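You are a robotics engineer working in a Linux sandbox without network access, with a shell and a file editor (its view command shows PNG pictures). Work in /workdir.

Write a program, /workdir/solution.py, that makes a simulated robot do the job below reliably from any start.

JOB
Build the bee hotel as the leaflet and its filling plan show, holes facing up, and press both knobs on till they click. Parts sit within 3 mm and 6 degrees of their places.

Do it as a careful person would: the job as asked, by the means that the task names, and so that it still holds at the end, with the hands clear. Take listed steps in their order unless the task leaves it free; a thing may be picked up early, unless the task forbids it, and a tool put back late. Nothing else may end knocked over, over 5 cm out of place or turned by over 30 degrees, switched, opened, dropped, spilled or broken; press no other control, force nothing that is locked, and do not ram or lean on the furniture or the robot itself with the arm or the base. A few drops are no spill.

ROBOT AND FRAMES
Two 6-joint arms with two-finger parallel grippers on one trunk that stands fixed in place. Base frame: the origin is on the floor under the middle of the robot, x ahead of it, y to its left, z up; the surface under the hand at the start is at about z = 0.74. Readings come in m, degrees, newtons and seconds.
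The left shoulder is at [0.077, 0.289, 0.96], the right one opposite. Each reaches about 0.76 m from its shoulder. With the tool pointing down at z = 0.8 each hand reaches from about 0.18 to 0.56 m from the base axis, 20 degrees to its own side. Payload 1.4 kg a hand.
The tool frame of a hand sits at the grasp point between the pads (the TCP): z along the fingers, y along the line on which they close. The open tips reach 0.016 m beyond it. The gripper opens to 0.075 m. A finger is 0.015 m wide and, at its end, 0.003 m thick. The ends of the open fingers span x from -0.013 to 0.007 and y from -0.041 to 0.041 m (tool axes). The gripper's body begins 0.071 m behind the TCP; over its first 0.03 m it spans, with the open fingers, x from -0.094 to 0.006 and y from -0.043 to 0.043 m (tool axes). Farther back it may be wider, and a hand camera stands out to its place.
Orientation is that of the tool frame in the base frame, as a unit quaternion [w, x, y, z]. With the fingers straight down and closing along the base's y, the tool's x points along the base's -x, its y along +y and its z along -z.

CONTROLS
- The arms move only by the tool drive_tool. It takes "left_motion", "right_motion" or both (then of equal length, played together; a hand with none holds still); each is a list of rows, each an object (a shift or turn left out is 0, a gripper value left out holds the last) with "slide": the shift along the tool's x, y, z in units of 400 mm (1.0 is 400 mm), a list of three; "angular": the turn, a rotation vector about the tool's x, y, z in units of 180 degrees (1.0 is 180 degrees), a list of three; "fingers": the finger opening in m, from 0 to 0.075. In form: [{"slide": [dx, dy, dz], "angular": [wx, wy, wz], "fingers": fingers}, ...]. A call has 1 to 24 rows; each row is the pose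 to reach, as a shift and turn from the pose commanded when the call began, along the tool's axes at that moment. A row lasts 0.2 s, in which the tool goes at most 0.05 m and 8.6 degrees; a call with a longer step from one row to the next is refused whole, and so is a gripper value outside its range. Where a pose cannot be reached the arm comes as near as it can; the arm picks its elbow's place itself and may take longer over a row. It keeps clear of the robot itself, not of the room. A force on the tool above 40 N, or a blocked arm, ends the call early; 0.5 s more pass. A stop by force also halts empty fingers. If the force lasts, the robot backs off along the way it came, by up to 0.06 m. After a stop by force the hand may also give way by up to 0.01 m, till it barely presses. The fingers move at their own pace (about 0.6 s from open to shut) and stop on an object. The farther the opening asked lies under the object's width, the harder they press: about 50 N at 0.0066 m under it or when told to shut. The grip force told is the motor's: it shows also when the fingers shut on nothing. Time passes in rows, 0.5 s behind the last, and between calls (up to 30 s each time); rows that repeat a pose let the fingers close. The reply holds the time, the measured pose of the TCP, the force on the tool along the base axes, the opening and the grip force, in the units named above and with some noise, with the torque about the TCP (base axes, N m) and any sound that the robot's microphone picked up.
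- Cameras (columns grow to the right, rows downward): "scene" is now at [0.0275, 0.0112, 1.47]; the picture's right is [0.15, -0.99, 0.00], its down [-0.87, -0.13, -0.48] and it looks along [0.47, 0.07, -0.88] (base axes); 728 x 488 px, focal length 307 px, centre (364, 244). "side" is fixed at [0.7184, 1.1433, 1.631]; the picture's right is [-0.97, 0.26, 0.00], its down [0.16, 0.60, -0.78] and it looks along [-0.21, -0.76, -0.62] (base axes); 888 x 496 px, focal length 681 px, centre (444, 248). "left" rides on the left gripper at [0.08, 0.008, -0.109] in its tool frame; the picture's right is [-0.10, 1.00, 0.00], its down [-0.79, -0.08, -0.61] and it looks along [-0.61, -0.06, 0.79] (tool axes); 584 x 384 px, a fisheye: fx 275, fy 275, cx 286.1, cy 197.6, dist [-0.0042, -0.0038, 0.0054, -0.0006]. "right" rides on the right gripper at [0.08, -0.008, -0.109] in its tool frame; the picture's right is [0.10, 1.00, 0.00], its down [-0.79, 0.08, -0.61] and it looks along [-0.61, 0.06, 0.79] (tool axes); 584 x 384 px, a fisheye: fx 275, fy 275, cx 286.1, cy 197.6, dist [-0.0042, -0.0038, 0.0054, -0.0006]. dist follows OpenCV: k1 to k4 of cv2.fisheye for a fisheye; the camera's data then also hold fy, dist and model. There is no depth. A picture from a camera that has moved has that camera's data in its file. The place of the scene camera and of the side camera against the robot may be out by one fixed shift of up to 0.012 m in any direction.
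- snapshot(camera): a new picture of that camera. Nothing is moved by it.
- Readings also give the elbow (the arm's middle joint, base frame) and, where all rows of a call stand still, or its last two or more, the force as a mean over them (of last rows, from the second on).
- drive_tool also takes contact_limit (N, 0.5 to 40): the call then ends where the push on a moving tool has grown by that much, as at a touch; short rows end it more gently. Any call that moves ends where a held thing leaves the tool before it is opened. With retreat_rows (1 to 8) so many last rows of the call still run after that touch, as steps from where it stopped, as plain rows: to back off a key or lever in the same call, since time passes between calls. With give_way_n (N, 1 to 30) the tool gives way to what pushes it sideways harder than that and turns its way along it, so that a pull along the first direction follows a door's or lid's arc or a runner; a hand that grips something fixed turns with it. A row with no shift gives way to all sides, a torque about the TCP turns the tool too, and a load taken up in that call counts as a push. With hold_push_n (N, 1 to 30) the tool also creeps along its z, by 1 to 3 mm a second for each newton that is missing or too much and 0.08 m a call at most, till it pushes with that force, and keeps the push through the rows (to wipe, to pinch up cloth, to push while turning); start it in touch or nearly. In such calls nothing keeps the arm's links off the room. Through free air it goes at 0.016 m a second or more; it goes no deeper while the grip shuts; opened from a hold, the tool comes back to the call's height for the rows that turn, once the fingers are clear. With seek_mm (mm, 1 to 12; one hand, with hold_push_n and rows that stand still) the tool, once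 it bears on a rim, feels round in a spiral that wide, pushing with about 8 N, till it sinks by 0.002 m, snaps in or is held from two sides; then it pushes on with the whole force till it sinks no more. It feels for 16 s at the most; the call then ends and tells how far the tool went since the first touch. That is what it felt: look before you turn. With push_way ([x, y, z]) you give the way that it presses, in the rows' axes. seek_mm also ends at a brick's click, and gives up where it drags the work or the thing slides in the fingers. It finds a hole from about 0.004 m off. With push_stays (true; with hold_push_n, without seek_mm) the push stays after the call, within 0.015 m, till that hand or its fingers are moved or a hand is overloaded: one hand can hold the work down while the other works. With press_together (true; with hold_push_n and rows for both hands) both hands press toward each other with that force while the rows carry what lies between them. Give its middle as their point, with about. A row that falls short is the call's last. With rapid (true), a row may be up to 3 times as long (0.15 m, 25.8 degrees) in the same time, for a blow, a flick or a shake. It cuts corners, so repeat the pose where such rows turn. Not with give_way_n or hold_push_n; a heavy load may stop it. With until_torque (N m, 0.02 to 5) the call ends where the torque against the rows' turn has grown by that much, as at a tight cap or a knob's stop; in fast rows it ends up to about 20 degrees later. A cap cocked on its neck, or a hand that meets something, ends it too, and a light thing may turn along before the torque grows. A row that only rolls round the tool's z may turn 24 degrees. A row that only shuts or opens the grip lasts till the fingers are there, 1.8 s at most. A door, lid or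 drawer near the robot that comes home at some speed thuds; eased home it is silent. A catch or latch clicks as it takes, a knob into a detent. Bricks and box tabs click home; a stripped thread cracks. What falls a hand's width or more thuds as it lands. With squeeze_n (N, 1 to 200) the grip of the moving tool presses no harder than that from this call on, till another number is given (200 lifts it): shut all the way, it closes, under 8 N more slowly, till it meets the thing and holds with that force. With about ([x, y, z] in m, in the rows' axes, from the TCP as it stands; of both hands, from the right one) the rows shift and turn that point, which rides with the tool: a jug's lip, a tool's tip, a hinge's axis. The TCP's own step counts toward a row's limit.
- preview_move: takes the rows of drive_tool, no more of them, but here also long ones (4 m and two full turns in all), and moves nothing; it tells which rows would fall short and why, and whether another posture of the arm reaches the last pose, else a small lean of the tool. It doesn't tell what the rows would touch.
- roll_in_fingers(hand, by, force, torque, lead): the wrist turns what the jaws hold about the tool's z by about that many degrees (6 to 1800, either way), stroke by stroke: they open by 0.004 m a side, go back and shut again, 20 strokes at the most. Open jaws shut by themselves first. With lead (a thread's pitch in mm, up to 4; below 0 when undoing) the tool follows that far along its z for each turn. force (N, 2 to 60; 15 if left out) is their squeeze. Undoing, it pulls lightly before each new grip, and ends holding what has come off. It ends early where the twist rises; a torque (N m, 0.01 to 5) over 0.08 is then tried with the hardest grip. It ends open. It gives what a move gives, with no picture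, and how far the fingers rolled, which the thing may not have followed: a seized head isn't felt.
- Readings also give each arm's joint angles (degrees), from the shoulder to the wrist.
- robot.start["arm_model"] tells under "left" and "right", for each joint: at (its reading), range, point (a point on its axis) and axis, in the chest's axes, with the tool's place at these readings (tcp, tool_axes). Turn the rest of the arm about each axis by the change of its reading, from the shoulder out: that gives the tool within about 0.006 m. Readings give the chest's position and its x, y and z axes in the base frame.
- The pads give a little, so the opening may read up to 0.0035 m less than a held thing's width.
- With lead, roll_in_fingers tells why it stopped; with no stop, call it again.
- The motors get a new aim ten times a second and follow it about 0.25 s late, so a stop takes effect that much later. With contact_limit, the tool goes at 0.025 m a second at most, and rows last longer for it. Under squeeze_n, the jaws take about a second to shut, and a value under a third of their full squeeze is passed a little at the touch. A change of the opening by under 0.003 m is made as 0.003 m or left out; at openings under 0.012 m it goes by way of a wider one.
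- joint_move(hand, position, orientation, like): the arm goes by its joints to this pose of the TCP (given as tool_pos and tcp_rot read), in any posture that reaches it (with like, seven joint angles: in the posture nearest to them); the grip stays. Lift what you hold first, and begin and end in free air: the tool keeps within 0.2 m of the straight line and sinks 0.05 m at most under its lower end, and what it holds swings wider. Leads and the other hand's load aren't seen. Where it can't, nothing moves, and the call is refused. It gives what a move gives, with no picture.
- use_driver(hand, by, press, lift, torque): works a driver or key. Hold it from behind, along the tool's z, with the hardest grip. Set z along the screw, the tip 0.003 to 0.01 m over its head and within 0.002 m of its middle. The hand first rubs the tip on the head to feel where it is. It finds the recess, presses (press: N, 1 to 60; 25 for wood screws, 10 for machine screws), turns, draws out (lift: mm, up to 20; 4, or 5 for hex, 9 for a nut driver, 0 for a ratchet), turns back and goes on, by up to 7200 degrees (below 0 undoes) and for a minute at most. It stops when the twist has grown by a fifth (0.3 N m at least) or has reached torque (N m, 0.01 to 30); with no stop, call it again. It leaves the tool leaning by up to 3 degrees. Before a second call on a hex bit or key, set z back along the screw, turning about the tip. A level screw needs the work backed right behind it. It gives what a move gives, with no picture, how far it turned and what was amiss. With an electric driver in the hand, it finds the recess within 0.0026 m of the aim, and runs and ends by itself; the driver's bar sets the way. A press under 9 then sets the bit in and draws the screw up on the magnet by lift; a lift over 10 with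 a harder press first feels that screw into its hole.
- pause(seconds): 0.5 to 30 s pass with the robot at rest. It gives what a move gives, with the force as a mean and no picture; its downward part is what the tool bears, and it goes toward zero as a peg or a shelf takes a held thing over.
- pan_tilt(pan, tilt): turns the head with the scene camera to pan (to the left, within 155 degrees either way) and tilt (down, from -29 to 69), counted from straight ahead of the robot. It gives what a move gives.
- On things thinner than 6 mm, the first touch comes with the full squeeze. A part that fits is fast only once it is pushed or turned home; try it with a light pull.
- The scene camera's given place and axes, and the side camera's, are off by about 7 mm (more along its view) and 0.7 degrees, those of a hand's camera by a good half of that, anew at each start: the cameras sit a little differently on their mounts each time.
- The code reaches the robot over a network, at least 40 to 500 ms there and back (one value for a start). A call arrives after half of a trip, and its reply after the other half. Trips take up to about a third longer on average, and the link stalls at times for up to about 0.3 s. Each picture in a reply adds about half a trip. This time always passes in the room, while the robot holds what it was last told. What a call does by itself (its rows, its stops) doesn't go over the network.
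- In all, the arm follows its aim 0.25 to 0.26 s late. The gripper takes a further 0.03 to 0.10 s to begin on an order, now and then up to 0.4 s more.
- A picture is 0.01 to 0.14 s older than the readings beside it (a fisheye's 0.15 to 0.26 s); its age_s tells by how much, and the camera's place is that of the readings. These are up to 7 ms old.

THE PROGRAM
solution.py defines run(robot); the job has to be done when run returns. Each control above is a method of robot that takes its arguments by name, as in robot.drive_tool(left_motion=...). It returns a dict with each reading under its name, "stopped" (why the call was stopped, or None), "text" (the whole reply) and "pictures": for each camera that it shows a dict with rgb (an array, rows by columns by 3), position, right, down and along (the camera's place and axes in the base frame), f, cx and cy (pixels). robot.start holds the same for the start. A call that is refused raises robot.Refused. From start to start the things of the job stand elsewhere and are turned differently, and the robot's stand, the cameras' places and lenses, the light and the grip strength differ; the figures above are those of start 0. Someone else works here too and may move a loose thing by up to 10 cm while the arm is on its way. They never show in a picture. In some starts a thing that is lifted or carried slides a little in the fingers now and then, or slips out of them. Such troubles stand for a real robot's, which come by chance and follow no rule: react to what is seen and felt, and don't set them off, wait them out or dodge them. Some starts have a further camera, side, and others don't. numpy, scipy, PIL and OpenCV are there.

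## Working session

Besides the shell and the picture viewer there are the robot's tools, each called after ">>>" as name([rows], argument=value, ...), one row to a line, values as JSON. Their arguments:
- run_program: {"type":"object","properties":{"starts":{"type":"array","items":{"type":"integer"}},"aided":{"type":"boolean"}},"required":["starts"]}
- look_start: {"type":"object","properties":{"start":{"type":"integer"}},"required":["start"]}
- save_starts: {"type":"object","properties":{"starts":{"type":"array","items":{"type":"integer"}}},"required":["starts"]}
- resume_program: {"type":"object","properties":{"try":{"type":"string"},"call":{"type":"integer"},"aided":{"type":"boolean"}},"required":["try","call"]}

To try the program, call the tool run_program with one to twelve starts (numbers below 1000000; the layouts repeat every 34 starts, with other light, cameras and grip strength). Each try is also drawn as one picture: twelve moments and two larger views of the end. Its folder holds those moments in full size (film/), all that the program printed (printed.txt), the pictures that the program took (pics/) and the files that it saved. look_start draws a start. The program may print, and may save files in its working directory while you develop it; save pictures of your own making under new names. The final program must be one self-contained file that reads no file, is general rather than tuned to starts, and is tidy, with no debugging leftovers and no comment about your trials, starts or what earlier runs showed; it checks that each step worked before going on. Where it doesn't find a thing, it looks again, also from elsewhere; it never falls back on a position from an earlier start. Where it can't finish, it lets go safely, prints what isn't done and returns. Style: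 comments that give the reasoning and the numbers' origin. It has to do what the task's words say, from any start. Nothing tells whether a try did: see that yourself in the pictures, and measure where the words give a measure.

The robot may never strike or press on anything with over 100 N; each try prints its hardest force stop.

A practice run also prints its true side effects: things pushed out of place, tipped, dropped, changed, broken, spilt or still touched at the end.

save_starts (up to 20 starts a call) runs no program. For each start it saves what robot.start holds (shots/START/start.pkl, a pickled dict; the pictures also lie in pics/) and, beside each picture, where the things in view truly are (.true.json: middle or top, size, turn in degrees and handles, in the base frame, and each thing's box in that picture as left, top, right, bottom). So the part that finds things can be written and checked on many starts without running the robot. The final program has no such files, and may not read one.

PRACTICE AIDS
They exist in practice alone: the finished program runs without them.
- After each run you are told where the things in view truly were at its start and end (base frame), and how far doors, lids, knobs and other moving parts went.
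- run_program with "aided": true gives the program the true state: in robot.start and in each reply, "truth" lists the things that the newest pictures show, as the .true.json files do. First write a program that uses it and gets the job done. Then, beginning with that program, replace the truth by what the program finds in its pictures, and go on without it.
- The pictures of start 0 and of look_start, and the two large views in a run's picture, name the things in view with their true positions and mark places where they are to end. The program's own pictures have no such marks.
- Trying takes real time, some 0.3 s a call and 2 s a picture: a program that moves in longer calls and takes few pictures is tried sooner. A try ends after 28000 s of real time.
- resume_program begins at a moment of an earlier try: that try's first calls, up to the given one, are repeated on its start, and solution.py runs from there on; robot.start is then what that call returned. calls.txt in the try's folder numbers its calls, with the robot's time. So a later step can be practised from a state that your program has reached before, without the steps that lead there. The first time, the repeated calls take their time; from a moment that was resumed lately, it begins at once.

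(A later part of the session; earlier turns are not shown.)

```bash
cd /workdir; cat src/65_eyes.py; cat src/60_map.py
```

```text
# ---------------------------------------------------------------------------------------------
# Looking: keeps the map true to what the cameras show.
# ---------------------------------------------------------------------------------------------

# Large things come first, since they hide the small ones and share their colours.
KIT = ["leaflet", "plan", "house", "rack", *RACK_SLOTS, "guard", "clay", "reeds 1", "reeds 2", "reeds 3",
       "log 1", "log 2", "block 1", "block 2", "block 3", "knob 1", "knob 2"]
SYMMETRY = {"long": 2, "short": 2, "guard": 2, "block": 4, "clay": 4, "log": 24, "reeds": 24, "knob": 24}
# Which end has holes and within what radius; the most texture that a plain end shows there, and the
# least that a drilled one does (the spread of the brightness's logarithm at the scale of the holes).
DRILLED = {"knob": (-1, 7 * MM, 0.08, 0.1), **dict.fromkeys(("block", "clay", "log"), (1, 15 * MM, 0.024, 0.032))}
GOOD_MATCH = 0.55                               # true fits reach 0.7 to 0.95, false ones about 0.3
SLOT_PLAY = spread((3, 0.8, 0.3), (1.5, 0.2, 0.5))          # of a board in the rack


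def is_small(name):
    return SYMMETRY.get(kind_of(name), 1) > 2


def is_upright(T):
    return T[2, 2] > np.cos(8 * DEG)


def on_table(name, shift, yaw, T=np.eye(4)):
    """The doubt, in millimetres and degrees, of a thing at T that can only slide on a level top."""
    back = adjoint(pose(R=T[:3, :3].T))
    spins_unseen = SYMMETRY.get(kind_of(name)) == 24 and abs(T[2, 2]) > 0.9
    return back @ spread((shift, shift, 0.4), (0.2, 0.2, 0.2 if spins_unseen else yaw)) @ back.T


def best_fit(view, shape, expected, doubt, screens):
    """A square seen askew fits badly in many ways, so a doubtful yaw is tried in three steps."""
    if doubt[5, 5] < (15 * DEG) ** 2:
        return Fit(view, shape, expected, doubt, screens)
    narrower = np.diag([1, 1, 1, 1, 1, 10 * DEG / np.sqrt(doubt[5, 5])])
    return max((Fit(view, shape, expected @ pose(R=turn(2, yaw * DEG)), narrower @ doubt @ narrower, screens)
                for yaw in (0, 30, -30)), key=lambda fit: fit.match)


class Eyes:
    def __init__(self, robot, world):
        self.robot, self.world, self.arms = robot, world, {}
        self.known, self.seen_close = ["robot"], set()
        self.once_lost = {}                     # parts that went missing, and where each was last for sure
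        self.front = WORK_AREA[0][0]            # x of the table's near edge
        self.before = None                      # the scene camera's first view since a part was set down
        self.random = np.random.default_rng(0)
        world.add("robot", None, np.eye(4), spread(0, 0))
        for hand in SIDE:                       # the mounts' errors are twice as large along the view
            world.add(hand + " camera", hand, MOUNT[hand], spread((4, 4, 8), 0.45))

    def picture(self, camera):
        picture = self.robot.snapshot(camera=camera)["pictures"][camera]
        view = View(picture, camera + " camera")
        if view.camera not in self.world.slot:
            self.world.add(view.camera, None, camera_pose(picture), spread((10, 10, 15), 0.9))
        note_state(self)  #dbg
        return view

    def forget(self, name):
        if name in self.known:
            if name in self.seen_close or name not in self.once_lost:
                self.once_lost[name] = self.world.pose(name)[:3, 3]
            self.known.remove(name)
            self.seen_close.discard(name)
            self.world.hang(name, None)

    def held_by(self, holder):
        return tuple(name for name in self.known if self.world.parent[name] == holder)

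    def shape(self, name):
        parts = IN_RACK if name == "rack" and name not in self.known else {
            part: self.world.local[part] for part in self.held_by(name)}
        own = SHAPES[kind_of(name)]
        return Group([(own, np.eye(4))] + [(SHAPES[kind_of(part)], T) for part, T in parts.items()]) if parts else own

    def bodies(self, without=()):
        return [(SHAPES[kind_of(name)], self.world.pose(name)) for name in self.known if name not in without]

    def screens(self, view, without):
        back = inv(self.world.pose(view.camera))
        grippers = [(gripper_shape(round(arm.width, 3))[0], arm.tool) for arm in self.arms.values()]
        return [(shape, back @ T, 1.5 * MM) for shape, T in self.bodies(without) + grippers]

    def take_in(self, view, name, fit):
        """No shape is modelled perfectly: a fit is held no truer than 0.6 % of its distance."""
        ray = np.r_[inv(fit.pose)[:3, 3], 0, 0, 0]
        blur = spread(0.15, 0.2) + 0.006 ** 2 * np.outer(ray, ray)
        soften = np.linalg.inv(np.eye(6) + fit.weight @ blur)
        self.world.learn(view.camera, name, fit.pose, soften @ fit.weight, soften @ fit.pull)

    def fit(self, view, name, leeway):
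        expected, doubt = self.world.expect(view.camera, name)
        return best_fit(view, self.shape(name), expected, 2 * doubt + leeway + spread(0.7, 0.4),
                        self.screens(view, (name, *self.held_by(name))))

    def measure(self, view, name, *leeways, least=GOOD_MATCH):
        """Looks for a thing where it is expected, and allowing for each of the leeways in which it
        may have shifted.  A shift is believed only if it fits clearly better."""
        best, best_leeway = self.fit(view, name, 0), 0
        for leeway in leeways:
            if best.match < 0.85:
                fit = self.fit(view, name, leeway)
                if fit.match > best.match + 0.06:
                    best, best_leeway = fit, leeway
        note_fit(self, view, name, best, best_leeway)  #dbg
        if best.match < least:
            return False
        self.world.loosen(name, best_leeway)
        self.take_in(view, name, best)
        self.seen_close.add(name)
        return True

    def measure_house(self, view):
        """Under its parts and the guard's mesh a true fit falls to 0.6; a false one stays near 0.1."""
        return self.measure(view, "house", on_table("house", 8, 4), least=0.45)

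    def in_sight(self, view, name):
        T, shape = self.world.between(view.camera, name)[0], SHAPES[kind_of(name)]
        shows = view.shows(T, shape.outline(inv(T)[:3, 3])[0], self.screens(view, (name,)))
        return shows.sum() > max(0.35 * len(shows), 2 * FEWEST_SAMPLES)

    def measure_fingers(self, view, hand):
        """The fingers' outlines tell how the camera truly sits on its mount."""
        expected, doubt = self.world.expect(view.camera, hand)
        fit = Fit(view, gripper_shape(round(self.arms[hand].width, 4))[1], expected, doubt + spread(0.5, 0.3))
        note_fit(self, view, hand, fit, 0)  #dbg
        if fit.match >= GOOD_MATCH:
            self.take_in(view, hand, fit)

    def measure_around(self, view):
        """Refines the things near a hand that only the scene camera has seen so far."""
        places = {name: self.world.between(view.camera, name)[0] for name in self.known[1:]}
        for name in sorted(places, key=lambda name: np.linalg.norm(places[name][:3, 3])):
            T = places[name]
            in_view = view.usable[view.index(view.project(T[:3, 3]))] and np.linalg.norm(T[:3, 3]) < 0.42
            if in_view and name not in (*self.seen_close, "leaflet", "plan") and not self.world.parent[name]:
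                self.measure(view, name)

    def pattern(self, name):
        if name == "rack":
            return rack_pattern(self.held_by(name) if name in self.known else RACK_SLOTS)
        return PATTERNS[kind_of(name)]

    def still_there(self, view, colours, name):
        T = self.world.pose(name)
        if is_upright(T):
            T = facing_away(T[:3, 3], colours.camera[:3, 3]) if is_small(name) else T
            if colours.scores(self.pattern(name), pose(patch([-5, 0, 5], [-5, 0, 5], [0])) @ T).max() < 0.4:
                return False
        return self.fit(view, name, spread(2, 1)).match > 0.5

    def find(self, view, colours, name, doubtful):
        """Searches the whole table for a thing: by colour first, then by the edges of the best few."""
        if is_small(name):
            poses = facing_away(table_points(5), colours.camera[:3, 3])
        else:
            poses = pose(table_points(12)[:, None], turn(2, np.arange(0, 360, 10) * DEG)).reshape(-1, 4, 4)
        poses, scores = colours.best(self.pattern(name), poses)
        without = {*doubtful, *(part for holder in doubtful for part in self.held_by(holder))}

        def has_room(T):                        # else it is off the table, or a known thing seen over again
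            room = clearance(self.bodies(without), T[..., None, :3, 3] * [1, 1, 0] + (TABLE + 16 * MM) * UP)
            return (room > (6 if kind_of(name) == "knob" else 14) * MM) & (T[..., 0, 3] > self.front)

        free, shape = has_room(poses) & (scores > 0.25), self.shape(name)
        doubt = on_table(name, 6, 25 if is_small(name) else 4)
        least = 0.88 if name in self.once_lost else GOOD_MATCH     # a fallen knob matches 0.8 of an upright one
        best, best_merit = None, 0
        while free.any() and scores[free][0] + 0.6 > best_merit + 0.1:
            T, score = poses[free][0], scores[free][0]
            expected, camera_doubt = self.world.expect_at(view.camera, T)
            fit = best_fit(view, shape, expected, doubt + np.diag(np.diag(camera_doubt) * [0, 0, 1, 1, 1, 0]),
                           self.screens(view, without))
            seen = self.world.pose(view.camera) @ fit.pose
            if fit.match > least and score + 0.6 * fit.match > best_merit and has_room(seen):
                best, best_merit = (T, fit, seen), score + 0.6 * fit.match
            free &= np.linalg.norm(poses[:, :3, 3] - T[:3, 3], axis=1) > 25 * MM
        if best is None:
            return False
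        T, fit, seen = best
        self.world.add(name, None, pose(T[:3, 3], turn(2, yaw_of(seen))), on_table(name, 100, 30))
        self.take_in(view, name, fit)
        self.seen_close.discard(name)
        note_fit(self, view, name, fit, best_merit)  #dbg
        if name == "rack" and name not in self.known:
            for divider, T in IN_RACK.items():
                self.world.add(divider, name, T, SLOT_PLAY)
                self.known.append(divider)
        if name == "house" and name not in self.known:
            self.front = T[0, 3] - HOUSE_TO_FRONT
        if name not in self.known:
            self.known.append(name)
        return True

    def find_house(self, camera):
        view = self.picture(camera)
        return self.find(view, Colours(view, self.world.pose(view.camera)), "house", ["house"])

    def find_in_rack(self, view, name):
        """A board that slips from the fingers may fall back into a slot."""
        if name not in RACK_SLOTS or "rack" not in self.known:
            return False
        taken = [self.world.local[board][1, 3] for board in self.held_by("rack")]
        for T in sorted(IN_RACK.values(), key=lambda T: abs(T - IN_RACK[name]).max()):
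            self.world.add(name, "rack", T, 4 * SLOT_PLAY)
            if all(abs(T[1, 3] - y) > 20 * MM for y in taken) and self.fit(view, name, 0).match > 0.7:
                self.known.append(name)
                return True
        return False

    def clues(self, name, colours):
        return Clues(colours, name, self.screens(colours.view, ()))

    def find_fallen(self, name, clues, last):
        """Takes the scene camera's clues and then a hand's, the newest last.  Enters the pose that
        they bear out best, and tells how well the hand's views do so: up to 1, wrong poses about 0.3."""
        shape, newest, found = SHAPES[kind_of(name)], clues[-1], []
        for flat in (True, False):
            for T, score in zip(*fallen_poses(name, clues, self.bodies(), last, flat, self.random)):
                doubt = on_table(name, 4, 6, T) if flat else spread(4, 5)
                expected, camera_doubt = self.world.expect_at(newest.view.camera, T)
                fit = Fit(newest.view, shape, expected, doubt + camera_doubt, newest.screens)
                seen = inv(newest.back) @ fit.pose if fit.match > GOOD_MATCH else T
                far, *near = [clue.support(Fit(clue.view, shape, clue.back @ seen, spread(2.5, 2), clue.screens))
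                              for clue in clues[:-1]] + [newest.support(fit)]
                # Six freedoms fit better than three, and most things come to lie flat.
                support = np.mean(near) * (1 + nearness(T[:3, 3], last)) / 2
                found.append((0.4 * score + support + 0.3 * far + 0.2 * flat, support, T, doubt, fit))
        merit, support, T, doubt, fit = max(found, key=lambda entry: entry[0])
        self.world.add(name, None, T, doubt)
        if fit.match > GOOD_MATCH:
            self.take_in(newest.view, name, fit)
        note_fit(self, newest.view, name, fit, 0); note("fallen", part=name, merit=support * 100, flat=doubt[2, 2] != 16e-6, at=put(self.world.pose(name), middle_of(name)) / MM, z=self.world.pose(name)[:3, 2])  #dbg
        return support

    def check_ends(self, view, name):
        """The outline of a filling or a knob is much the same either way up, but only one end has
        holes.  False if the map had the ends mixed up, which is then put right."""
        if kind_of(name) not in DRILLED:
            return True
        drilled_end, radius, plain, drilled = DRILLED[kind_of(name)]
        T, middle, across = self.world.between(view.camera, name)[0], middle_of(name), np.linspace(-24, 24, 72)
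        facing = unit(inv(T)[:3, 3] - middle)[2]
        end = patch(across, across, [0]) + 2 * middle * (facing > 0)
        inner = np.hypot(end[:, 0], end[:, 1]) < radius
        if abs(facing) < 0.4 or not view.shows(T, 1.2 * (end[inner] - middle) + middle, self.screens(view, (name,))).all():
            return True
        pixels = view.project(put(T, end)).reshape(72, 72, 2).astype(np.float32)
        light = np.log(cv2.remap(view.image, pixels, None, cv2.INTER_LINEAR).sum(2) + 18)
        texture = (cv2.GaussianBlur(light, (0, 0), 1.5) - cv2.GaussianBlur(light, (0, 0), 4)).ravel()[inner].std()
        note("ends", part=name, facing=facing * 100, ratio=texture * 1000)  #dbg
        if texture > plain if facing * drilled_end > 0 else texture < drilled:
            return True
        T = self.world.pose(name) @ upside_down(name)
        self.world.add(name, None, T, on_table(name, 2, 2, T) + spread(1, 1))
        return False

    def survey(self, camera):
        """Looks for all that is not on the map.  The scene camera, which has the whole table in
        view while the arms are parked, also checks that the rest is still where it was."""
        view = self.picture(camera)
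        colours = Colours(view, self.world.pose(view.camera), self.before if camera == "scene" else None)
        if camera == "scene":
            self.before = self.before or view
        else:
            colours.claim(gripper_shape(0.075)[0], self.world.pose(camera))
        doubtful = [name for name in KIT if name not in self.known or (
            camera == "scene" and not self.world.parent[name] and not self.still_there(view, colours, name))]
        for name in KIT:
            if name not in doubtful and self.world.parent[name] not in doubtful:
                colours.claim(SHAPES[kind_of(name)], self.world.pose(name))
        for name in list(doubtful):
            if camera == "scene" and name in self.once_lost and name not in self.known:
                continue                        # from so far off, a fallen part can pass for an upright one
            if (name in self.held_by("rack") or name not in self.known and self.find_in_rack(view, name)
                    or self.find(view, colours, name, doubtful)):
                doubtful.remove(name)
                colours.camera = self.world.pose(view.camera)
                for part in (name, *self.held_by(name)):
                    colours.claim(SHAPES[kind_of(part)], self.world.pose(part))
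        for name in doubtful:                   # neither there nor standing elsewhere: hidden, or else knocked over
            if name in self.known and is_small(name) and (self.in_sight(view, name) or clearance(
                    self.bodies([name]), put(self.world.pose(name), middle_of(name)[None])) < 0):
                self.forget(name)
        if doubtful: note("missing", text=str(doubtful))  #dbg
        return colours


# ---------------------------------------------------------------------------------------------
# The map: where the arms, the cameras and the things truly are.  Every picture ties a camera to
# a thing, so one Kalman filter over all of them both finds the things and calibrates the arms.
# ---------------------------------------------------------------------------------------------

# The joints' zeros are off anew at each start: most at the wrist, which gives the task's
# "2 to 6 degrees" at the fingertips.
ZERO_DOUBT = np.array([0.8, 0.8, 0.8, 1.8, 1.8, 1.8]) * DEG


class Map:
    """A tree of poses.  Its roots are the base frame (None) and the two hands."""

    def __init__(self):
        self.parent, self.local, self.slot = {}, {}, {}
        self.cov = np.zeros((0, 0))
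        self.angles, self.zero = {}, {}
        for hand in SIDE:
            self.angles[hand], self.zero[hand] = np.zeros(6), np.zeros(6)
            self.allot(hand, np.diag(ZERO_DOUBT ** 2))

    def allot(self, name, doubt):
        if name not in self.slot:
            self.slot[name] = slice(len(self.cov), len(self.cov) + 6)
            self.cov = np.pad(self.cov, (0, 6))
        slot = self.slot[name]
        self.cov[slot] = self.cov[:, slot] = 0
        self.cov[slot, slot] = doubt

    def add(self, name, parent, T, doubt):
        """Enters a pose in its parent's frame, forgetting whatever was known of it."""
        self.parent[name], self.local[name] = parent, T
        self.allot(name, doubt)

    def loosen(self, name, doubt):
        self.cov[self.slot[name], self.slot[name]] += doubt

    def arm_moved(self, hand, angles):
        """The gears' play takes a new seat whenever a joint stirs, and flex grows with the way."""
        way = abs(angles - self.angles[hand])
        self.loosen(hand, np.diag((0.08 * DEG) ** 2 * (np.minimum(way / (0.5 * DEG), 1) + way / (25 * DEG))))
        self.angles[hand] = angles

    def pose(self, name):
        if name is None:
            return np.eye(4)
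        if name in SIDE:
            return forward(name, self.angles[name] + self.zero[name])
        return self.pose(self.parent[name]) @ self.local[name]

    def sway(self, name):
        """How the errors of all entries move this one, in the base frame."""
        sway = np.zeros((6, len(self.cov)))
        while name is not None and name not in SIDE:
            sway[:, self.slot[name]] = adjoint(self.pose(name))
            name = self.parent[name]
        if name is not None:
            sway[:, self.slot[name]] = joint_motions(name, self.angles[name] + self.zero[name])
        return sway

    def between(self, origin, name):
        """A pose as seen from the origin, and how the errors move it along its own axes."""
        T = self.pose(name)
        return inv(self.pose(origin)) @ T, adjoint(inv(T)) @ (self.sway(name) - self.sway(origin))

    def expect(self, origin, name):
        T, sway = self.between(origin, name)
        return T, sway @ self.cov @ sway.T

    def expect_at(self, origin, T):
        """The same for a pose that is given in the base frame."""
        sway = adjoint(inv(T)) @ self.sway(origin)
        return inv(self.pose(origin)) @ T, sway @ self.cov @ sway.T

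    def hang(self, name, parent):
        """Gives an entry a new parent, as when it is gripped or let go, without moving it."""
        T, sway = self.between(parent, name)
        change = np.eye(len(self.cov))
        change[self.slot[name]] = sway
        self.parent[name], self.local[name], self.cov = parent, T, change @ self.cov @ change.T

    def learn(self, origin, name, T, weight, pull=np.zeros(6)):
        """Takes in a measure of a pose, as normal equations (weight, pull) about T."""
        expected, sway = self.between(origin, name)
        gain = self.cov @ sway.T @ np.linalg.inv(np.eye(6) + weight @ sway @ self.cov @ sway.T)
        step = gain @ (weight @ motion_of(inv(expected) @ T) + pull)
        self.cov = self.cov - gain @ weight @ sway @ self.cov
        self.cov = (self.cov + self.cov.T) / 2
        for entry, slot in self.slot.items():
            if entry in SIDE:
                self.zero[entry] = self.zero[entry] + step[slot]
            else:
                self.local[entry] = self.local[entry] @ motion(step[slot])
```

```bash
cd /workdir; cat src/80_plan.py src/70_arm.py; cat dev/mk.sh dev/opt.py dev/rec.py dev/show.py
```

```text
# ---------------------------------------------------------------------------------------------
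# Planning grips.  A grip is the tool's pose in the part's frame.  Its pitch and hand must serve
# both where the part is taken and where it goes; its yaw may differ by the part's symmetry.
# ---------------------------------------------------------------------------------------------

SAFE_HEIGHT = TABLE + 150 * MM                  # clears the knobs on their pegs by a centimetre
PITCHES = np.array([-15, -5, 5, 15, 24, 32, 40, 48, 57]) * DEG
TURNING_PITCHES = np.array([-48, -40, -32, -22, 0, 22, 32, 40, 48]) * DEG      # over a part that lies on its side
PAD = np.array([-1, 0, 7]) * MM                 # the middle of the pads' ends
TIPS = np.array([[-3, 0, 16], [7, 0, 16]]) * MM

# For each kind: its width, the fingertips' height on it, and its weight in newtons.  The heights
# keep the tips 3 to 5 mm over what lies below them: the house's rim, the guard's bar, the table.
GRIPPING = {"long": (12 * MM, 38 * MM, 0.7), "short": (12 * MM, 38 * MM, 0.7), "guard": (14.2 * MM, 16 * MM, 0.7),
            "block": (44 * MM, 65 * MM, 1.0), "clay": (44 * MM, 65 * MM, 2.0), "log": (44 * MM, 65 * MM, 0.8),
            "reeds": (43 * MM, 65 * MM, 0.4), "knob": (24 * MM, 3 * MM, 0.1)}
# For turning a part over: how far up it the pads go when they come from its top or from its bottom.
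# A board that lies flat is taken by the tab between its notches.
TURNING = {"long": (47, 47), "short": (13, 13), "knob": (15, 8), **dict.fromkeys(("block", "clay", "log", "reeds"), (67, 18))}
TAB, TAB_GAP = 43.6 * MM, 5.5 * MM               # the gap puts the fingers in the middle of the notches
# Between a pad and the part: as the fingers come down on it (less where room is short), and leave it.
WIDE_GAP, NARROW_GAP, LEAVE_GAP = 9 * MM, 4.5 * MM, 2.5 * MM


def symmetries(name):
    count = SYMMETRY[kind_of(name)]
    return pose(R=turn(2, np.arange(count) * 2 * np.pi / count))


class Grips:
    """The tool's poses in a part's frame, by pitch and by yaw, and how well each pitch suits.  Where
    the fingers come down askew, at the aims, the pads square the part up as they shut."""

    def __init__(self, kind, tools, width, liking, gaps=(WIDE_GAP, NARROW_GAP), aims=None):
        self.poses = symmetries(kind) @ tools[:, None]
        self.aims = self.poses if aims is None else symmetries(kind) @ aims[:, None]
        self.width, self.liking, self.gaps = width, liking, gaps


def tips_at(height, R):
    """Tool poses with the pads over the origin and the lower edge of the tips at this height."""
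    return pose(np.c_[-(R @ PAD)[:, :2], height - (R @ TIPS.T)[:, 2].min(-1)], R)


@functools.lru_cache(None)
def upright_grips(kind):
    width, height, _ = GRIPPING[kind]
    return Grips(kind, tips_at(height, tool_turned(0, PITCHES)), width, -0.03 * abs(PITCHES / DEG - 15))


@functools.lru_cache(None)
def turning_grips(kind):
    """The fingers come down aslant on a lying part, so that they are as much aslant once it stands."""
    lie, pitches = lies_of(kind)[1], np.tile(TURNING_PITCHES, 2)
    R = tool_turned(np.repeat([90, -90], len(TURNING_PITCHES)) * DEG, pitches)
    from_top = np.round(-R[:, :, 2] @ lie[:3, 2], 3)
    pads = put(lie, np.interp(np.sign(from_top), (-1, 1), TURNING[kind][::-1])[:, None] * MM * UP)
    tools = inv(lie) @ pose(pads * [1, 1, 0]) @ tips_at(max(pads[0, 2] - 11 * MM, 3 * MM), R)
    width, gap = (TAB, TAB_GAP) if SYMMETRY[kind] == 2 else (GRIPPING[kind][0], WIDE_GAP)
    return Grips(kind, tools, width, -0.05 * abs(abs(pitches) / DEG - 40), (gap, NARROW_GAP))


@functools.lru_cache(None)
def rescue_grips(kind):
    """All the grips for a fallen part.  The last kind serves where room or reach is short."""
    if kind == "guard":
        return [upright_grips(kind)]
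    upright, turning = upright_grips(kind), turning_grips(kind)
    if SYMMETRY[kind] == 2:                     # on the rack's teeth a board stands only 17 mm over its neighbour
        return [upright, turning, Grips(kind, shifted(upright.poses[:, 0], 10 * MM * UP), upright.width, upright.liking - 1)]
    # Leaning by 25 degrees about a filling's axis, or across a knob's, gives 0.1 m more reach.
    askew = pose(middle_of(kind), turn(1 if kind == "knob" else 2, np.array([-25, 25]) * DEG)) @ pose(-middle_of(kind))
    tools = backed_off(turning.poses[:, 0], 0 if kind == "knob" else 5 * MM)
    return [upright, turning, Grips(kind, np.tile(tools, (2, 1, 1)), turning.width, np.tile(turning.liking, 2) - 2, [15 * MM],
                                    (askew[:, None] @ tools).reshape(-1, 4, 4))]


def hand_balls(opening):
    """The hand as balls in the tool's frame: the camera, the wrist, the body and the fingers' edges."""
    balls = [(80, 0, -110, 27), (52, 0, -125, 20), (22, 0, -135, 22), (-44, 0, -160, 36)]
    balls += [(x, y, z, 18) for x in (-78, -45, -12) for y in (-27, 0, 27) for z in (-89, -125)]
    balls += [(-94, y, -56, 0) for y in np.linspace(-48, 48, 5)]        # its tail, which touches first when it leans back
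    for z, back, out in ((3, -14, 4.6), (-5, -21, 6), (-14, -29, 7.6), (-30, -44, 14), (-46, -58, 21), (-62, -72, 28)):
        balls += [(x, s * (opening / 2 / MM + out), z, 0) for x in np.linspace(back, 7, 3) for s in (1, -1)]
    balls = np.array(balls) * MM
    return balls[:, :3], balls[:, 3]


def fingertips(opening):
    """The ends of the fingers, which are meant to come within 3 mm of things."""
    return np.array([(x, s * (opening / 2 / MM + out), z) for s in (1, -1)
                     for x, out, z in ((-3, 2.3, 16), (7, 2.3, 16), (-14, 4.6, 3), (7, 4.6, 3), (-21, 6, -5))]) * MM


@functools.lru_cache(None)
def part_points(kind):
    """Points round the underside and the top of a part: what may strike as it is carried."""
    corners = SHAPES[kind].corners
    rim = corners[ConvexHull(corners[:, :2]).vertices] * [1, 1, 0]
    rim = np.vstack([np.linspace(a, b, 1 + int(np.linalg.norm(b - a) / (35 * MM)), endpoint=False)
                     for a, b in zip(rim, np.roll(rim, 1, 0))])
    return np.vstack([rim, rim + 2 * middle_of(kind)])


def hand_clearance(bodies, tools, opening):
    points, radii = hand_balls(opening)
    return clearance(bodies, put(tools, points), radii)


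def backed_off(tools, distance):
    return pose(-tools[..., :3, 2] * np.asarray(distance)[..., None]) @ tools


def way_out(tools, count=10):
    """Back along the fingers, in even steps, till their tips are at the safe height."""
    distance = np.maximum(SAFE_HEIGHT + 17 * MM - tools[..., 2, 3], 0.04) / -tools[..., 2, 2]
    return backed_off(tools[..., None, :, :], distance[..., None] * np.linspace(0, 1, count))


def way_up(tools, bottom, count=10):
    """Straight up, till the underside of the held part is at the safe height."""
    return pose(np.linspace(0, SAFE_HEIGHT - bottom, count)[:, None] * UP) @ tools[..., None, :, :]


def joint_merit(takes, leaves):
    """A grip is as good as its worse end; the better end settles ties."""
    return np.minimum(takes, leaves) + 0.1 * (takes + leaves)


def route(hand, start, end, bodies, load):
    """A way in the joints between two high poses that does not sag, drawn in if it must be."""
    best, best_room = None, -np.inf
    for drawn in (0, 0.08, 0.16):
        way = np.linspace(start, end, 30)
        tools = forward(hand, way)
        arc = np.sin(np.linspace(0, np.pi, 30))
        tools[:, 2, 3] = np.maximum(tools[:, 2, 3], np.linspace(*tools[[0, -1], 2, 3], 30)) + arc * drawn / 4
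        tools[:, :2, 3] -= (arc * drawn)[:, None] * unit(tools[:, :2, 3] - arm_base(hand)[:2])
        way[1:-1] = nearest_angles(hand, tools[1:-1])
        tools = forward(hand, way[3:-3])
        room = min(hand_clearance(bodies, tools, 0.06).min(), clearance(bodies, put(tools, load)).min())
        if room > best_room:
            best, best_room = way, room
        if room > 7 * MM:
            break
    return best


# ---------------------------------------------------------------------------------------------
# Driving an arm.  Its joints are springs with friction, so each is told to go as much farther as
# friction and load will hold it back.  Moves are planned in the joints and end slowly, since a
# joint that arrives fast coasts on by a few millimetres.
# ---------------------------------------------------------------------------------------------

STIFFNESS = np.array([80, 80, 80, 10, 10, 10])              # N m per radian, from pressing on the table
# From the lag of the readings behind the commands.  The second and third rows are for each metre
# of lever that the hand has on the joint.
FRICTION = np.array([0.25, 0.05, 0.38, 0.46, 0.42, 0.32]) * DEG
LOADED_FRICTION = np.array([0, 1.94, 0, 1.02, 0, 0]) * DEG
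SAG = np.array([0, 0.52, 0, 0.88, 0, 0]) * DEG
BACKLASH = np.array([0.14, 0, 0, 0, 0, 0]) * DEG            # gravity keeps the other gears seated
ROW_SHIFT, ROW_TURN = 0.036, 6 * DEG                        # short of a row's limits, to leave room for the lead
FAST, STEADY, SLOW, CREEP = 1.0, 0.45, 0.1, 0.05            # top speeds, in such rows


class Setback(Exception):
    """A step did not work out; the robot gets clear, looks afresh and goes on from what it sees."""


def strides(hand, way):
    """The length of each step of a way in the joints, in full rows."""
    tools = forward(hand, way)
    turns = Rotation.from_matrix(tools[1:, :3, :3] @ np.swapaxes(tools[:-1, :3, :3], 1, 2)).magnitude()
    turns = np.maximum(turns, abs(np.diff(way, axis=0)).max(1))
    shifts = np.linalg.norm(np.diff(tools[:, :3, 3], axis=0), axis=1)
    return np.maximum(shifts / ROW_SHIFT, turns / ROW_TURN) + 1e-6


def paced(length, top):
    """Fractions of a way (its length in full rows) after each row: gentle off, gentler in."""
    count = 2
    while True:
        k = np.minimum(np.arange(count), 20)
        steps = np.minimum(top, np.minimum(0.08 * 1.8 ** k, 0.02 * 1.55 ** k[::-1]))
        if steps.sum() >= length:
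            return np.cumsum(steps) / steps.sum()
        count += 1


class Arm:
    def __init__(self, robot, hand, world):
        self.robot, self.hand, self.world = robot, hand, world
        self.motors, self.seat, self.sounds = None, np.zeros(6), ""
        self.read(robot.start)
        self.aim, self.goal = self.motors, self.angles      # what the robot was told; where that should lead
        self.lean = np.zeros(6)                             # the way each joint last slid, from -1 to 1
        self.trim = np.zeros(6)                             # what the lead proved to lack in this posture
        self.weight, self.push = 0.0, 0.0                   # newtons borne, and pressed down with
        self.opening = min(self.width, 0.075)

    def read(self, reply):
        w, x, y, z = reply[self.hand + "_tcp_rot"]
        motors = inverse(self.hand, pose(reply[self.hand + "_tool_pos"], Rotation.from_quat([x, y, z, w]).as_matrix()))
        if self.motors is not None:
            self.seat = np.clip(self.seat + motors - self.motors, -BACKLASH, BACKLASH)
        self.motors, self.angles, self.reply = motors, motors - self.seat, reply
        self.width = reply[self.hand + "_width"]
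        self.sounds += str(reply.get("heard") or "")
        self.world.arm_moved(self.hand, self.angles)

    @property
    def tool(self):
        return self.world.pose(self.hand)

    def angles_for(self, T):
        """The readings at which the tool truly is at T, or as near as the joints' ranges allow."""
        return np.clip(inverse(self.hand, T, 19 * DEG) - self.world.zero[self.hand], Q_LOW - DEG, Q_HIGH + DEG)

    def lead(self, q, push):
        """How far ahead the joints are aimed: against friction, and to bear the load or to press."""
        lever = levers(self.hand, q, forward(self.hand, q)[:3, 3])[2]
        friction = FRICTION + BACKLASH + LOADED_FRICTION * abs(lever)
        return friction * self.lean + (SAG + (self.weight - push) / STIFFNESS) * lever + self.trim

    def follow(self, way, top=FAST, opening=None, touching=False):
        """Goes through the angles in way: from the reading, or, when touching, from the last goal."""
        if not touching:
            self.trim = np.zeros(6)
        way = np.vstack([self.goal if touching else self.angles, way])
        lengths = np.r_[0, np.cumsum(strides(self.hand, way))]
        marks = paced(lengths[-1], top) * lengths[-1]
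        aims, self.goal = [self.aim], way[0]
        for q in np.transpose([np.interp(marks, lengths, joint) for joint in way.T]):
            self.lean = np.clip(self.lean + (q - self.goal) / (0.05 * DEG), -1, 1)
            aim, self.goal = q + self.lead(q, self.push), q
            # Where a joint turns back its lead changes sides, and the row may grow too long.
            rows = 1 + int(strides(self.hand, np.array([aims[-1], aim]))[0] / 1.3)
            aims.extend(np.linspace(aims[-1], aim, rows + 1)[1:])
        self.send(aims[1:], opening)

    def press(self, push):
        """Changes the downward push by two newtons a row, and holds it for a moment."""
        pushes = np.linspace(self.push, push, 2 + int(abs(push - self.push) / 2))[1:]
        self.push = push
        self.send([self.goal + self.lead(self.goal, push) for push in (*pushes, push, push)])

    def send(self, aims, opening=None):
        self.opening = self.opening if opening is None else opening
        for first in range(0, len(aims), 24):
            some = aims[first:first + 24]
            steps = [motion_of(T) for T in inv(forward(self.hand, self.aim)) @ forward(self.hand, np.array(some))]
            rows = [{"slide": (step[:3] / 0.4).tolist(), "angular": (step[3:] / np.pi).tolist(),
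                     "fingers": float(self.opening)} for step in steps]
            try:
                self.read(self.robot.drive_tool(**{self.hand + "_motion": rows}))
                trouble = self.reply["stopped"] or ("out of reach" if "out of reach" in self.reply["text"] else "")
            except self.robot.Refused as refusal:
                trouble = str(refusal)
            self.aim = some[-1]
            if trouble:
                note("SHORT", text=trouble[:90] + str(self.reply.get(self.hand + " hand fell short", "")), _text=self.reply["text"])  #dbg
                self.aim, self.goal, self.lean, self.push = self.motors, self.angles, np.zeros(6), 0.0
                if not self.reply["stopped"]:               # a stop makes the reading the command by itself
                    self.get_free()
                raise Setback(f"the {self.hand} arm's move was cut short ({trouble.split(';')[0]})")

    def grip(self, opening):
        self.send([self.aim] * 3, opening)

    def synchronise(self):
        """Rows count from the last command, which only a move by the joints sets outright."""
        T = forward(self.hand, self.aim)
        x, y, z, w = Rotation.from_matrix(T[:3, :3]).as_quat().tolist()
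        try:
            self.read(self.robot.joint_move(hand=self.hand, position=T[:3, 3].tolist(), orientation=[w, x, y, z],
                                            like=self.reply[self.hand + "_joint angles"]))
        except self.robot.Refused:                          # the aim is then off by the lead, till next time
            return False
        return True

    def get_free(self):
        """Too near the robot's body, an arm may only move away: back along its fingers, or ahead."""
        ahead = self.tool[0, :3]
        for way in (-UP, ahead - UP, ahead):
            if self.synchronise():
                return
            self.read(self.robot.drive_tool(**{self.hand + "_motion": [{"slide": (unit(way) * 0.02 / 0.4).tolist()}]}))
            self.aim, self.goal = self.motors, self.angles


#!/bin/bash
# mk.sh [extra dev files]: builds solution.py with the recorder
cd /workdir; cat src/*.py "$@" dev/opt.py dev/rec.py > solution.py; python3 -c "import ast;ast.parse(open('solution.py').read())"
DBG = {}
def _setup(robot):
    pass


# ---- development only: records every call for offline replay
import pickle as _pk, traceback as _tb, time as _tm
_REC = None
def note(tag, **kw):
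    if _REC is not None: _REC.log.append(dict(name='note', tag_=tag, kw=kw))
def off(T): return (motion_of(T) / np.r_[[MM] * 3, [DEG] * 3]).round(1)
def note_fit(eyes, view, name, fit, lw):
    note('fit', name=name, match=round(float(fit.match), 2), n=fit.samples, lw=bool(np.ndim(lw)), pic=_REC.npic,
         _px=getattr(fit, 'pixels', np.zeros((0, 2))).astype(np.float32), _on=getattr(fit, 'on_edge', None), _pose=fit.pose, _cam=view.camera)
def note_state(eyes):
    w = eyes.world
    note('state', _w=dict(parent=dict(w.parent), local=dict(w.local), slot=dict(w.slot), cov=w.cov.astype(np.float32), angles=dict(w.angles), zero=dict(w.zero)),
         _known=list(eyes.known), _close=set(eyes.seen_close), _width={h: a.width for h, a in eyes.arms.items()}, _pic=_REC.npic)
class _Rec:
    def __init__(s, robot):
        s.r = robot; s.start = robot.start; s.Refused = robot.Refused; s.log = []; s.npic = 0; s.add('start', {}, robot.start); s.t0=_tm.time()
    def add(s, name, kw, rep):
        d = dict(rep); d['pictures'] = {c: {k: v for k, v in p.items() if k != 'rgb'} for c, p in rep.get('pictures', {}).items()}
        s.npic += name == 'snapshot'
        s.log.append(dict(name=name, kw=kw, rep=d, wall=_tm.time()))
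    def __getattr__(s, name):
        f = getattr(s.r, name)
        def call(**kw):
            try: rep = f(**kw)
            except s.Refused as e:
                s.log.append(dict(name=name, kw=kw, refused=str(e))); raise
            s.add(name, kw, rep); return rep
        return call
_run = run
def run(robot):
    global _REC
    _REC = rec = _Rec(robot)
    _setup(robot)
    try: _run(rec)
    except Exception:
        note('EXC', text=_tb.format_exc()); raise
    finally:
        _pk.dump(rec.log, open('log.pkl', 'wb'))
# show.py RUN START [from] [to] [tags]: the notes of a try
import sys,pickle,glob,numpy as np
np.set_printoptions(precision=1,suppress=True,linewidth=200)
def fmt(v):
    if isinstance(v,float): return f'{v:.1f}'
    if isinstance(v,(np.ndarray,list)) and np.ndim(v)==1: return '['+' '.join(f'{x:.1f}' for x in v)+']'
    return str(v)
def lines(n,s,skip=()):
    L=pickle.load(open(glob.glob(f'/workdir/runs/{n:03d}_start{s}')[0]+'/log.pkl','rb'));call=0;out=[];pic=None
    for e in L[1:]:
        if e['name']!='note':
            call+=1
            if 'refused' in e: out.append(f"{call} REFUSED {e['refused'][:200]}")
            elif e['rep'].get('heard'): out.append(f"{call} HEARD {e['rep']['heard']}")
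            continue
        k=e['kw']
        if e['tag_'] in skip or e['tag_'] in ('state','EXC'): continue
        if e['tag_']=='fit':
            t=f"{k['name'].replace(' ','')}:{k['match']:.2f}"+('*' if k['lw'] else '')
            if pic==k['pic'] and out: out[-1]+=' '+t
            else: out.append(f"{call} p{k['pic']}{k['_cam'][0]} {t}")
            pic=k['pic']
        else: pic=None;out.append(f"{call} {e['tag_']} "+' '.join(fmt(v) if a in('part','off','text') else f'{a}={fmt(v)}' for a,v in k.items() if a[0]!='_'))
    return out
if __name__=='__main__':
    a=sys.argv;lo=int(a[3]) if len(a)>3 else 0;hi=int(a[4]) if len(a)>4 else 10**6
    for l in lines(int(a[1]),a[2],a[5].split(',') if len(a)>5 else ()):
        if lo<=int(l.split()[0])<=hi: print(l)
```

```bash
cd /workdir; python3 dev/show.py 25 136 0 2000 fit,at,hover,trim | cut -c1-170 | head -150; cat tmp/k5.py; ls runs/025_start136 runs/025_start136/film
```

```text
19 choose long 2 hand=1 pitch=5.0 i=2 n=9 take=13.7 leave=9.1 to=house lie=1.0
26 grip long 2 width=11.2 [0.5 0.7 -0.5 -0.1 0.1 -0.0]
29 held long 2 loose=False [0.1 0.4 0.1 0.3 -0.0 -0.4]
31 held long 2 loose=False [-0.1 0.3 -0.1 0.1 0.1 -0.2]
45 placed long 2 [0.3 -0.0 -0.3 -0.2 0.2 -0.1]
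50 choose long 1 hand=0 pitch=24.0 i=4 n=9 take=12.5 leave=8.1 to=[545.9 163.9] lie=1.0
57 grip long 1 width=11.2 [-1.3 0.5 -0.5 0.1 -0.4 -0.2]
58 SHORT stopped in row 8 (left hand): the held thing left the tool; the commanded pose is now the 
58 SETBACK the left arm's move was cut short (stopped in row 8 (left hand): the held thing left the tool)
64 missing ['long 1']
67 missing ['long 1']
67 fallen long 1 merit=68.6 flat=False at=[301.4 -178.0 760.7] z=[-0.8 0.1 -0.5]
69 missing ['long 1']
69 fallen long 1 merit=59.0 flat=False at=[302.6 -176.9 758.0] z=[-0.8 0.1 -0.5]
71 choose long 1 hand=0 pitch=32.0 i=15 n=18 take=-23.7 leave=-1.8 to=[336.3 618.8] lie=0.0
71 SETBACK there is no room to take long 1 and set it down
74 missing ['long 1']
77 missing ['long 1']
77 fallen long 1 merit=42.2 flat=False at=[303.8 -176.9 758.3] z=[-0.8 0.1 -0.6]
79 missing ['long 1']
79 fallen long 1 merit=52.6 flat=False at=[302.2 -177.7 761.1] z=[-0.8 0.1 -0.5]
81 choose long 1 hand=0 pitch=-32.0 i=11 n=18 take=-25.5 leave=0.7 to=[441.4 618.9] lie=1.0
81 SETBACK there is no room to take long 1 and set it down
84 missing ['long 1']
87 missing ['long 1']
87 fallen long 1 merit=43.0 flat=False at=[304.0 -177.2 759.7] z=[-0.8 0.1 -0.6]
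89 missing ['long 1']
89 fallen long 1 merit=62.9 flat=False at=[302.4 -177.5 760.6] z=[-0.9 0.1 -0.5]
91 choose long 1 hand=0 pitch=-32.0 i=11 n=18 take=-22.9 leave=0.7 to=[441.4 618.9] lie=1.0
91 SETBACK there is no room to take long 1 and set it down
94 missing ['long 1']
97 missing ['long 1']
97 fallen long 1 merit=47.6 flat=False at=[303.6 -177.7 761.9] z=[-0.8 0.1 -0.6]
99 missing ['long 1']
99 fallen long 1 merit=61.2 flat=False at=[303.9 -177.0 758.9] z=[-0.9 0.1 -0.5]
101 choose long 1 hand=0 pitch=22.0 i=14 n=18 take=-1.5 leave=13.1 to=[371.3 618.9] lie=0.0
106 SHORT out of reach
107 SETBACK the left arm's move was cut short (out of reach)
114 choose long 1 hand=0 pitch=-22.0 i=12 n=18 take=-23.1 leave=-22.5 to=[475.9 303.9] lie=1.0
114 SETBACK there is no room to take long 1 and set it down
117 missing ['long 1']
120 missing ['long 1']
120 fallen long 1 merit=49.3 flat=False at=[306.1 -175.7 757.3] z=[-0.8 0.1 -0.5]
122 missing ['long 1']
122 fallen long 1 merit=61.9 flat=False at=[304.7 -176.6 761.9] z=[-0.8 0.1 -0.5]
124 choose long 1 hand=0 pitch=22.0 i=14 n=18 take=-4.4 leave=13.1 to=[371.0 618.9] lie=0.0
129 SHORT out of reach
130 SETBACK the left arm's move was cut short (out of reach)
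137 choose long 1 hand=0 pitch=-22.0 i=12 n=18 take=-22.8 leave=-22.4 to=[475.7 269.1] lie=1.0
137 SETBACK there is no room to take long 1 and set it down
140 missing ['long 1']
143 missing ['long 1']
143 fallen long 1 merit=74.1 flat=False at=[304.6 -175.8 761.9] z=[-0.8 0.1 -0.5]
145 missing ['long 1']
145 fallen long 1 merit=57.2 flat=False at=[305.7 -174.9 760.6] z=[-0.8 0.1 -0.6]
147 choose long 1 hand=0 pitch=-22.0 i=12 n=18 take=-22.5 leave=-22.5 to=[475.6 269.1] lie=1.0
147 SETBACK there is no room to take long 1 and set it down
150 missing ['long 1']
153 missing ['long 1']
153 fallen long 1 merit=50.2 flat=False at=[305.6 -175.9 761.4] z=[-0.8 0.1 -0.6]
155 missing ['long 1']
155 fallen long 1 merit=64.0 flat=False at=[305.2 -176.2 761.4] z=[-0.8 0.1 -0.5]
157 choose long 1 hand=1 pitch=-22.0 i=3 n=18 take=-23.6 leave=10.0 to=[405.6 -465.9] lie=0.0
157 SETBACK there is no room to take long 1 and set it down
160 missing ['long 1']
163 missing ['long 1']
163 fallen long 1 merit=46.0 flat=False at=[305.9 -176.1 762.3] z=[-0.8 0.1 -0.6]
165 missing ['long 1']
165 fallen long 1 merit=62.3 flat=False at=[305.5 -176.0 761.5] z=[-0.8 0.1 -0.5]
167 choose long 1 hand=1 pitch=-22.0 i=3 n=18 take=-22.4 leave=5.2 to=[370.5 -500.9] lie=0.0
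167 SETBACK there is no room to take long 1 and set it down
170 missing ['long 1']
173 missing ['long 1']
173 fallen long 1 merit=69.9 flat=False at=[304.3 -176.0 763.0] z=[-0.8 0.1 -0.5]
175 missing ['long 1']
175 fallen long 1 merit=59.4 flat=False at=[305.9 -174.4 758.9] z=[-0.8 0.1 -0.6]
177 choose long 1 hand=0 pitch=32.0 i=15 n=18 take=-23.8 leave=-22.2 to=[335.5 619.1] lie=0.0
177 SETBACK there is no room to take long 1 and set it down
180 missing ['long 1']
183 missing ['long 1']
183 fallen long 1 merit=72.9 flat=False at=[304.2 -176.6 762.6] z=[-0.9 0.1 -0.5]
185 missing ['long 1']
185 fallen long 1 merit=54.6 flat=False at=[304.5 -175.5 763.6] z=[-0.8 0.1 -0.6]
187 choose long 1 hand=0 pitch=-22.0 i=12 n=18 take=-22.6 leave=-22.5 to=[475.5 269.1] lie=1.0
187 SETBACK there is no room to take long 1 and set it down
190 missing ['long 1']
193 missing ['long 1']
193 fallen long 1 merit=88.1 flat=False at=[302.0 -176.6 767.7] z=[-0.9 0.1 -0.5]
195 missing ['long 1']
195 fallen long 1 merit=63.5 flat=False at=[304.5 -175.0 763.5] z=[-0.8 0.1 -0.6]
197 choose long 1 hand=0 pitch=32.0 i=15 n=18 take=-23.3 leave=-22.2 to=[335.5 619.1] lie=0.0
197 SETBACK there is no room to take long 1 and set it down
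200 missing ['long 1']
203 missing ['long 1']
203 fallen long 1 merit=87.7 flat=False at=[301.7 -175.6 768.5] z=[-0.9 0.1 -0.5]
205 missing ['long 1']
205 fallen long 1 merit=50.6 flat=False at=[302.8 -175.4 767.4] z=[-0.8 0.1 -0.6]
207 choose long 1 hand=0 pitch=32.0 i=15 n=18 take=-23.5 leave=-22.2 to=[335.5 619.1] lie=0.0
207 SETBACK there is no room to take long 1 and set it down
210 missing ['long 1']
213 missing ['long 1']
213 fallen long 1 merit=44.6 flat=False at=[304.1 -176.1 765.8] z=[-0.8 0.1 -0.6]
215 missing ['long 1']
215 fallen long 1 merit=60.7 flat=False at=[304.7 -176.1 762.9] z=[-0.9 0.1 -0.5]
217 choose long 1 hand=1 pitch=-22.0 i=3 n=18 take=-1.6 leave=10.0 to=[405.5 -465.9] lie=0.0
224 grip long 1 width=42.8 [1.2 -0.2 -0.0 0.1 0.2 0.0]
225 HEARD thud
225 SHORT stopped in row 17 (right hand): the held thing left the tool; the commanded pose is now th
225 SETBACK the right arm's move was cut short (stopped in row 17 (right hand): the held thing left the tool)
230 missing ['long 1']
233 missing ['long 1']
233 fallen long 1 merit=72.7 flat=True at=[265.7 -160.7 746.1] z=[-0.9 0.5 0.0]
235 missing ['long 1']
235 fallen long 1 merit=56.4 flat=True at=[265.3 -160.6 746.0] z=[-0.9 0.5 0.0]
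237 choose log 2 hand=0 pitch=15.0 i=3 n=9 take=14.0 leave=14.0 to=[545.9 199.2] lie=1.0
244 grip log 2 width=41.7 [0.1 -0.8 0.4 0.1 -0.0 -0.1]
247 held log 2 loose=False [-0.3 -0.7 -5.4 -0.5 0.2 0.0]
249 held log 2 loose=False [-0.5 -1.6 -5.5 -1.0 0.3 0.0]
254 placed log 2 [0.8 0.2 -0.1 -0.0 0.0 -0.0]
259 choose long 1 hand=1 pitch=-22.0 i=3 n=18 take=8.0 leave=10.0 to=[405.5 -465.6] lie=0.0
266 grip long 1 width=42.8 [1.0 -0.1 -0.3 0.2 0.1 -0.0]
270 held long 1 loose=False [-0.2 0.1 0.9 -0.4 0.0 -0.1]
272 held long 1 loose=False [-0.1 0.3 1.0 -0.1 -0.0 -0.1]
277 placed long 1 [1.0 0.0 -0.2 0.0 0.3 0.0]
281 choose long 1 hand=1 pitch=32.0 i=6 n=18 take=12.7 leave=12.6 to=[405.5 -500.5] lie=0.0
288 grip long 1 width=42.7 [0.4 -1.5 -0.1 0.3 0.2 -0.2]
292 held long 1 loose=False [-0.2 -0.2 -0.6 -0.2 0.1 -0.1]
294 held long 1 loose=False [-0.1 -0.4 -1.0 -0.4 0.0 -0.2]
299 placed long 1 [0.5 -0.0 -0.5 -0.0 0.1 0.1]
303 choose long 1 hand=1 pitch=0.0 i=4 n=18 take=12.0 leave=12.0 to=[405.5 -465.5] lie=0.0
309 grip long 1 width=42.8 [-2.5 0.9 -3.3 -0.1 -0.5 -0.1]
313 held long 1 loose=False [-0.5 -0.7 -0.1 -1.0 0.4 0.1]
315 held long 1 loose=False [-0.2 -0.6 0.0 -0.9 0.3 0.2]
320 placed long 1 [0.7 0.0 -0.1 -0.0 0.0 -0.0]
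325 choose long 1 hand=1 pitch=22.0 i=14 n=18 take=13.1 leave=13.1 to=[406.0 -467.2] lie=0.0
332 grip long 1 width=42.7 [-0.5 0.3 -0.5 -0.1 -0.0 -0.1]
335 held long 1 loose=False [0.2 0.6 2.0 1.1 0.1 0.0]
337 held long 1 loose=False [-0.1 1.1 1.6 1.9 0.1 -0.0]
342 placed long 1 [0.4 0.0 -0.2 0.1 -0.0 0.0]
347 choose long 1 hand=1 pitch=0.0 i=4 n=18 take=10.0 leave=12.0 to=[405.9 -502.2] lie=0.0
354 grip long 1 width=42.8 [-0.3 -0.9 -1.2 -0.1 0.1 -0.1]
358 held long 1 loose=False [-0.0 0.2 0.2 0.0 -0.1 0.0]
360 held long 1 loose=False [-0.0 0.2 0.2 0.1 -0.0 0.0]
365 placed long 1 [0.4 0.0 -0.0 -0.1 -0.2 -0.0]
369 choose long 1 hand=1 pitch=40.0 i=7 n=18 take=11.3 leave=11.5 to=[405.8 -502.2] lie=0.0
375 grip long 1 width=42.7 [-0.9 -0.3 1.0 0.2 -0.2 0.3]
378 held long 1 loose=False [-0.0 0.2 -2.0 -0.0 0.0 0.2]
380 held long 1 loose=False [0.0 0.0 -2.7 -0.3 0.0 0.2]
386 placed long 1 [-0.6 -0.0 -0.7 0.0 0.1 0.0]
exec(open('/workdir/tmp/k4.py').read().split("if __name__=='__main__':\n  for")[0])
def st_after(n,s,pic):
    S=[e['kw'] for e in logof(n,s) if e['name']=='note' and e['tag_']=='state']
    return at_state([k for k in S if k['_pic']==pic][0])
def why(b,part,gi=None):
    T=b.world.pose(part);kind=kind_of(part);bodies=b.eyes.bodies([part])
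    print(part,'mid',(put(T,middle_of(part))/MM).round(),'z',T[:3,2].round(2),'x',T[:3,0].round(2),'low',round((lowest(part,T)-TABLE)/MM,1))
    for k,g in enumerate(rescue_grips(kind)):
      for hand in b.hands:
        tools=T@g.aims
        jr=hand.joint_room(np.array([tools,shifted(tools,UP*25*MM),backed_off(tools,25*MM)])).min(0)
        if jr.max()<-1.5: continue
        for i,j in zip(*np.where(jr>-1.5)):
            if SYMMETRY[kind]>4 and jr[i,j]<jr[i].max(): continue
            t=tools[i,j];tips=clearance([*bodies,(SHAPES[kind],T)],put(t,fingertips(g.width+2*NARROW_GAP)))/MM
            who=min(b.eyes.known,key=lambda n:clearance([(SHAPES[kind_of(n)],b.world.pose(n))],put(t,fingertips(g.width+2*NARROW_GAP))))
            em=forward(hand.hand,nearest_angles(hand.hand,way_out(t)));lo=forward(hand.hand,nearest_angles(hand.hand,way_up(t,lowest(part,T))))
            r1=hand.free_room(em,g.width+2*NARROW_GAP,bodies).min();r2=hand.free_room(lo,g.width,bodies).min()
            w2=min((n for n in b.eyes.known if n!=part),key=lambda n:hand_clearance([(SHAPES[kind_of(n)],b.world.pose(n))],np.vstack([em,lo]),g.width+9*MM).min())
            P=lo@inv(g.aims[i,j]);ris=P[:,2,3]>T[2,3]+35*MM;r3=(clearance(bodies,put(P,part_points(kind)))/MM+4)[ris].min()
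            yield (min(jr[i,j],5*tips,r1,r2,r3),f'g{k} {hand.hand[0]} i{i} joint {jr[i,j]:.0f} tips {tips:.1f}({who}) empty {r1:.0f} loaded {r2:.0f}({w2}) part {r3:.0f}')
if __name__=='__main__':
  for s,pic,part in ((3,21,'long 2'),(4,16,'long 2'),(8,33,'long 1'),(6,133,'reeds 3'),(1,97,'block 3')):
    b=st_after(23,s,pic);R=sorted(why(b,part),reverse=True)
    for m,t in R[:4]: print('   ',round(m),t)
runs/025_start136:
calls.txt
film
film.png
log.pkl
pics
printed.txt
solution.py

runs/025_start136/film:
00_0s.png
01_63s.png
02_146s.png
03_218s.png
04_421s.png
05_617s.png
06_852s.png
07_998s.png
08_1136s.png
09_1273s.png
10_1541s.png
11_1770s.png
```

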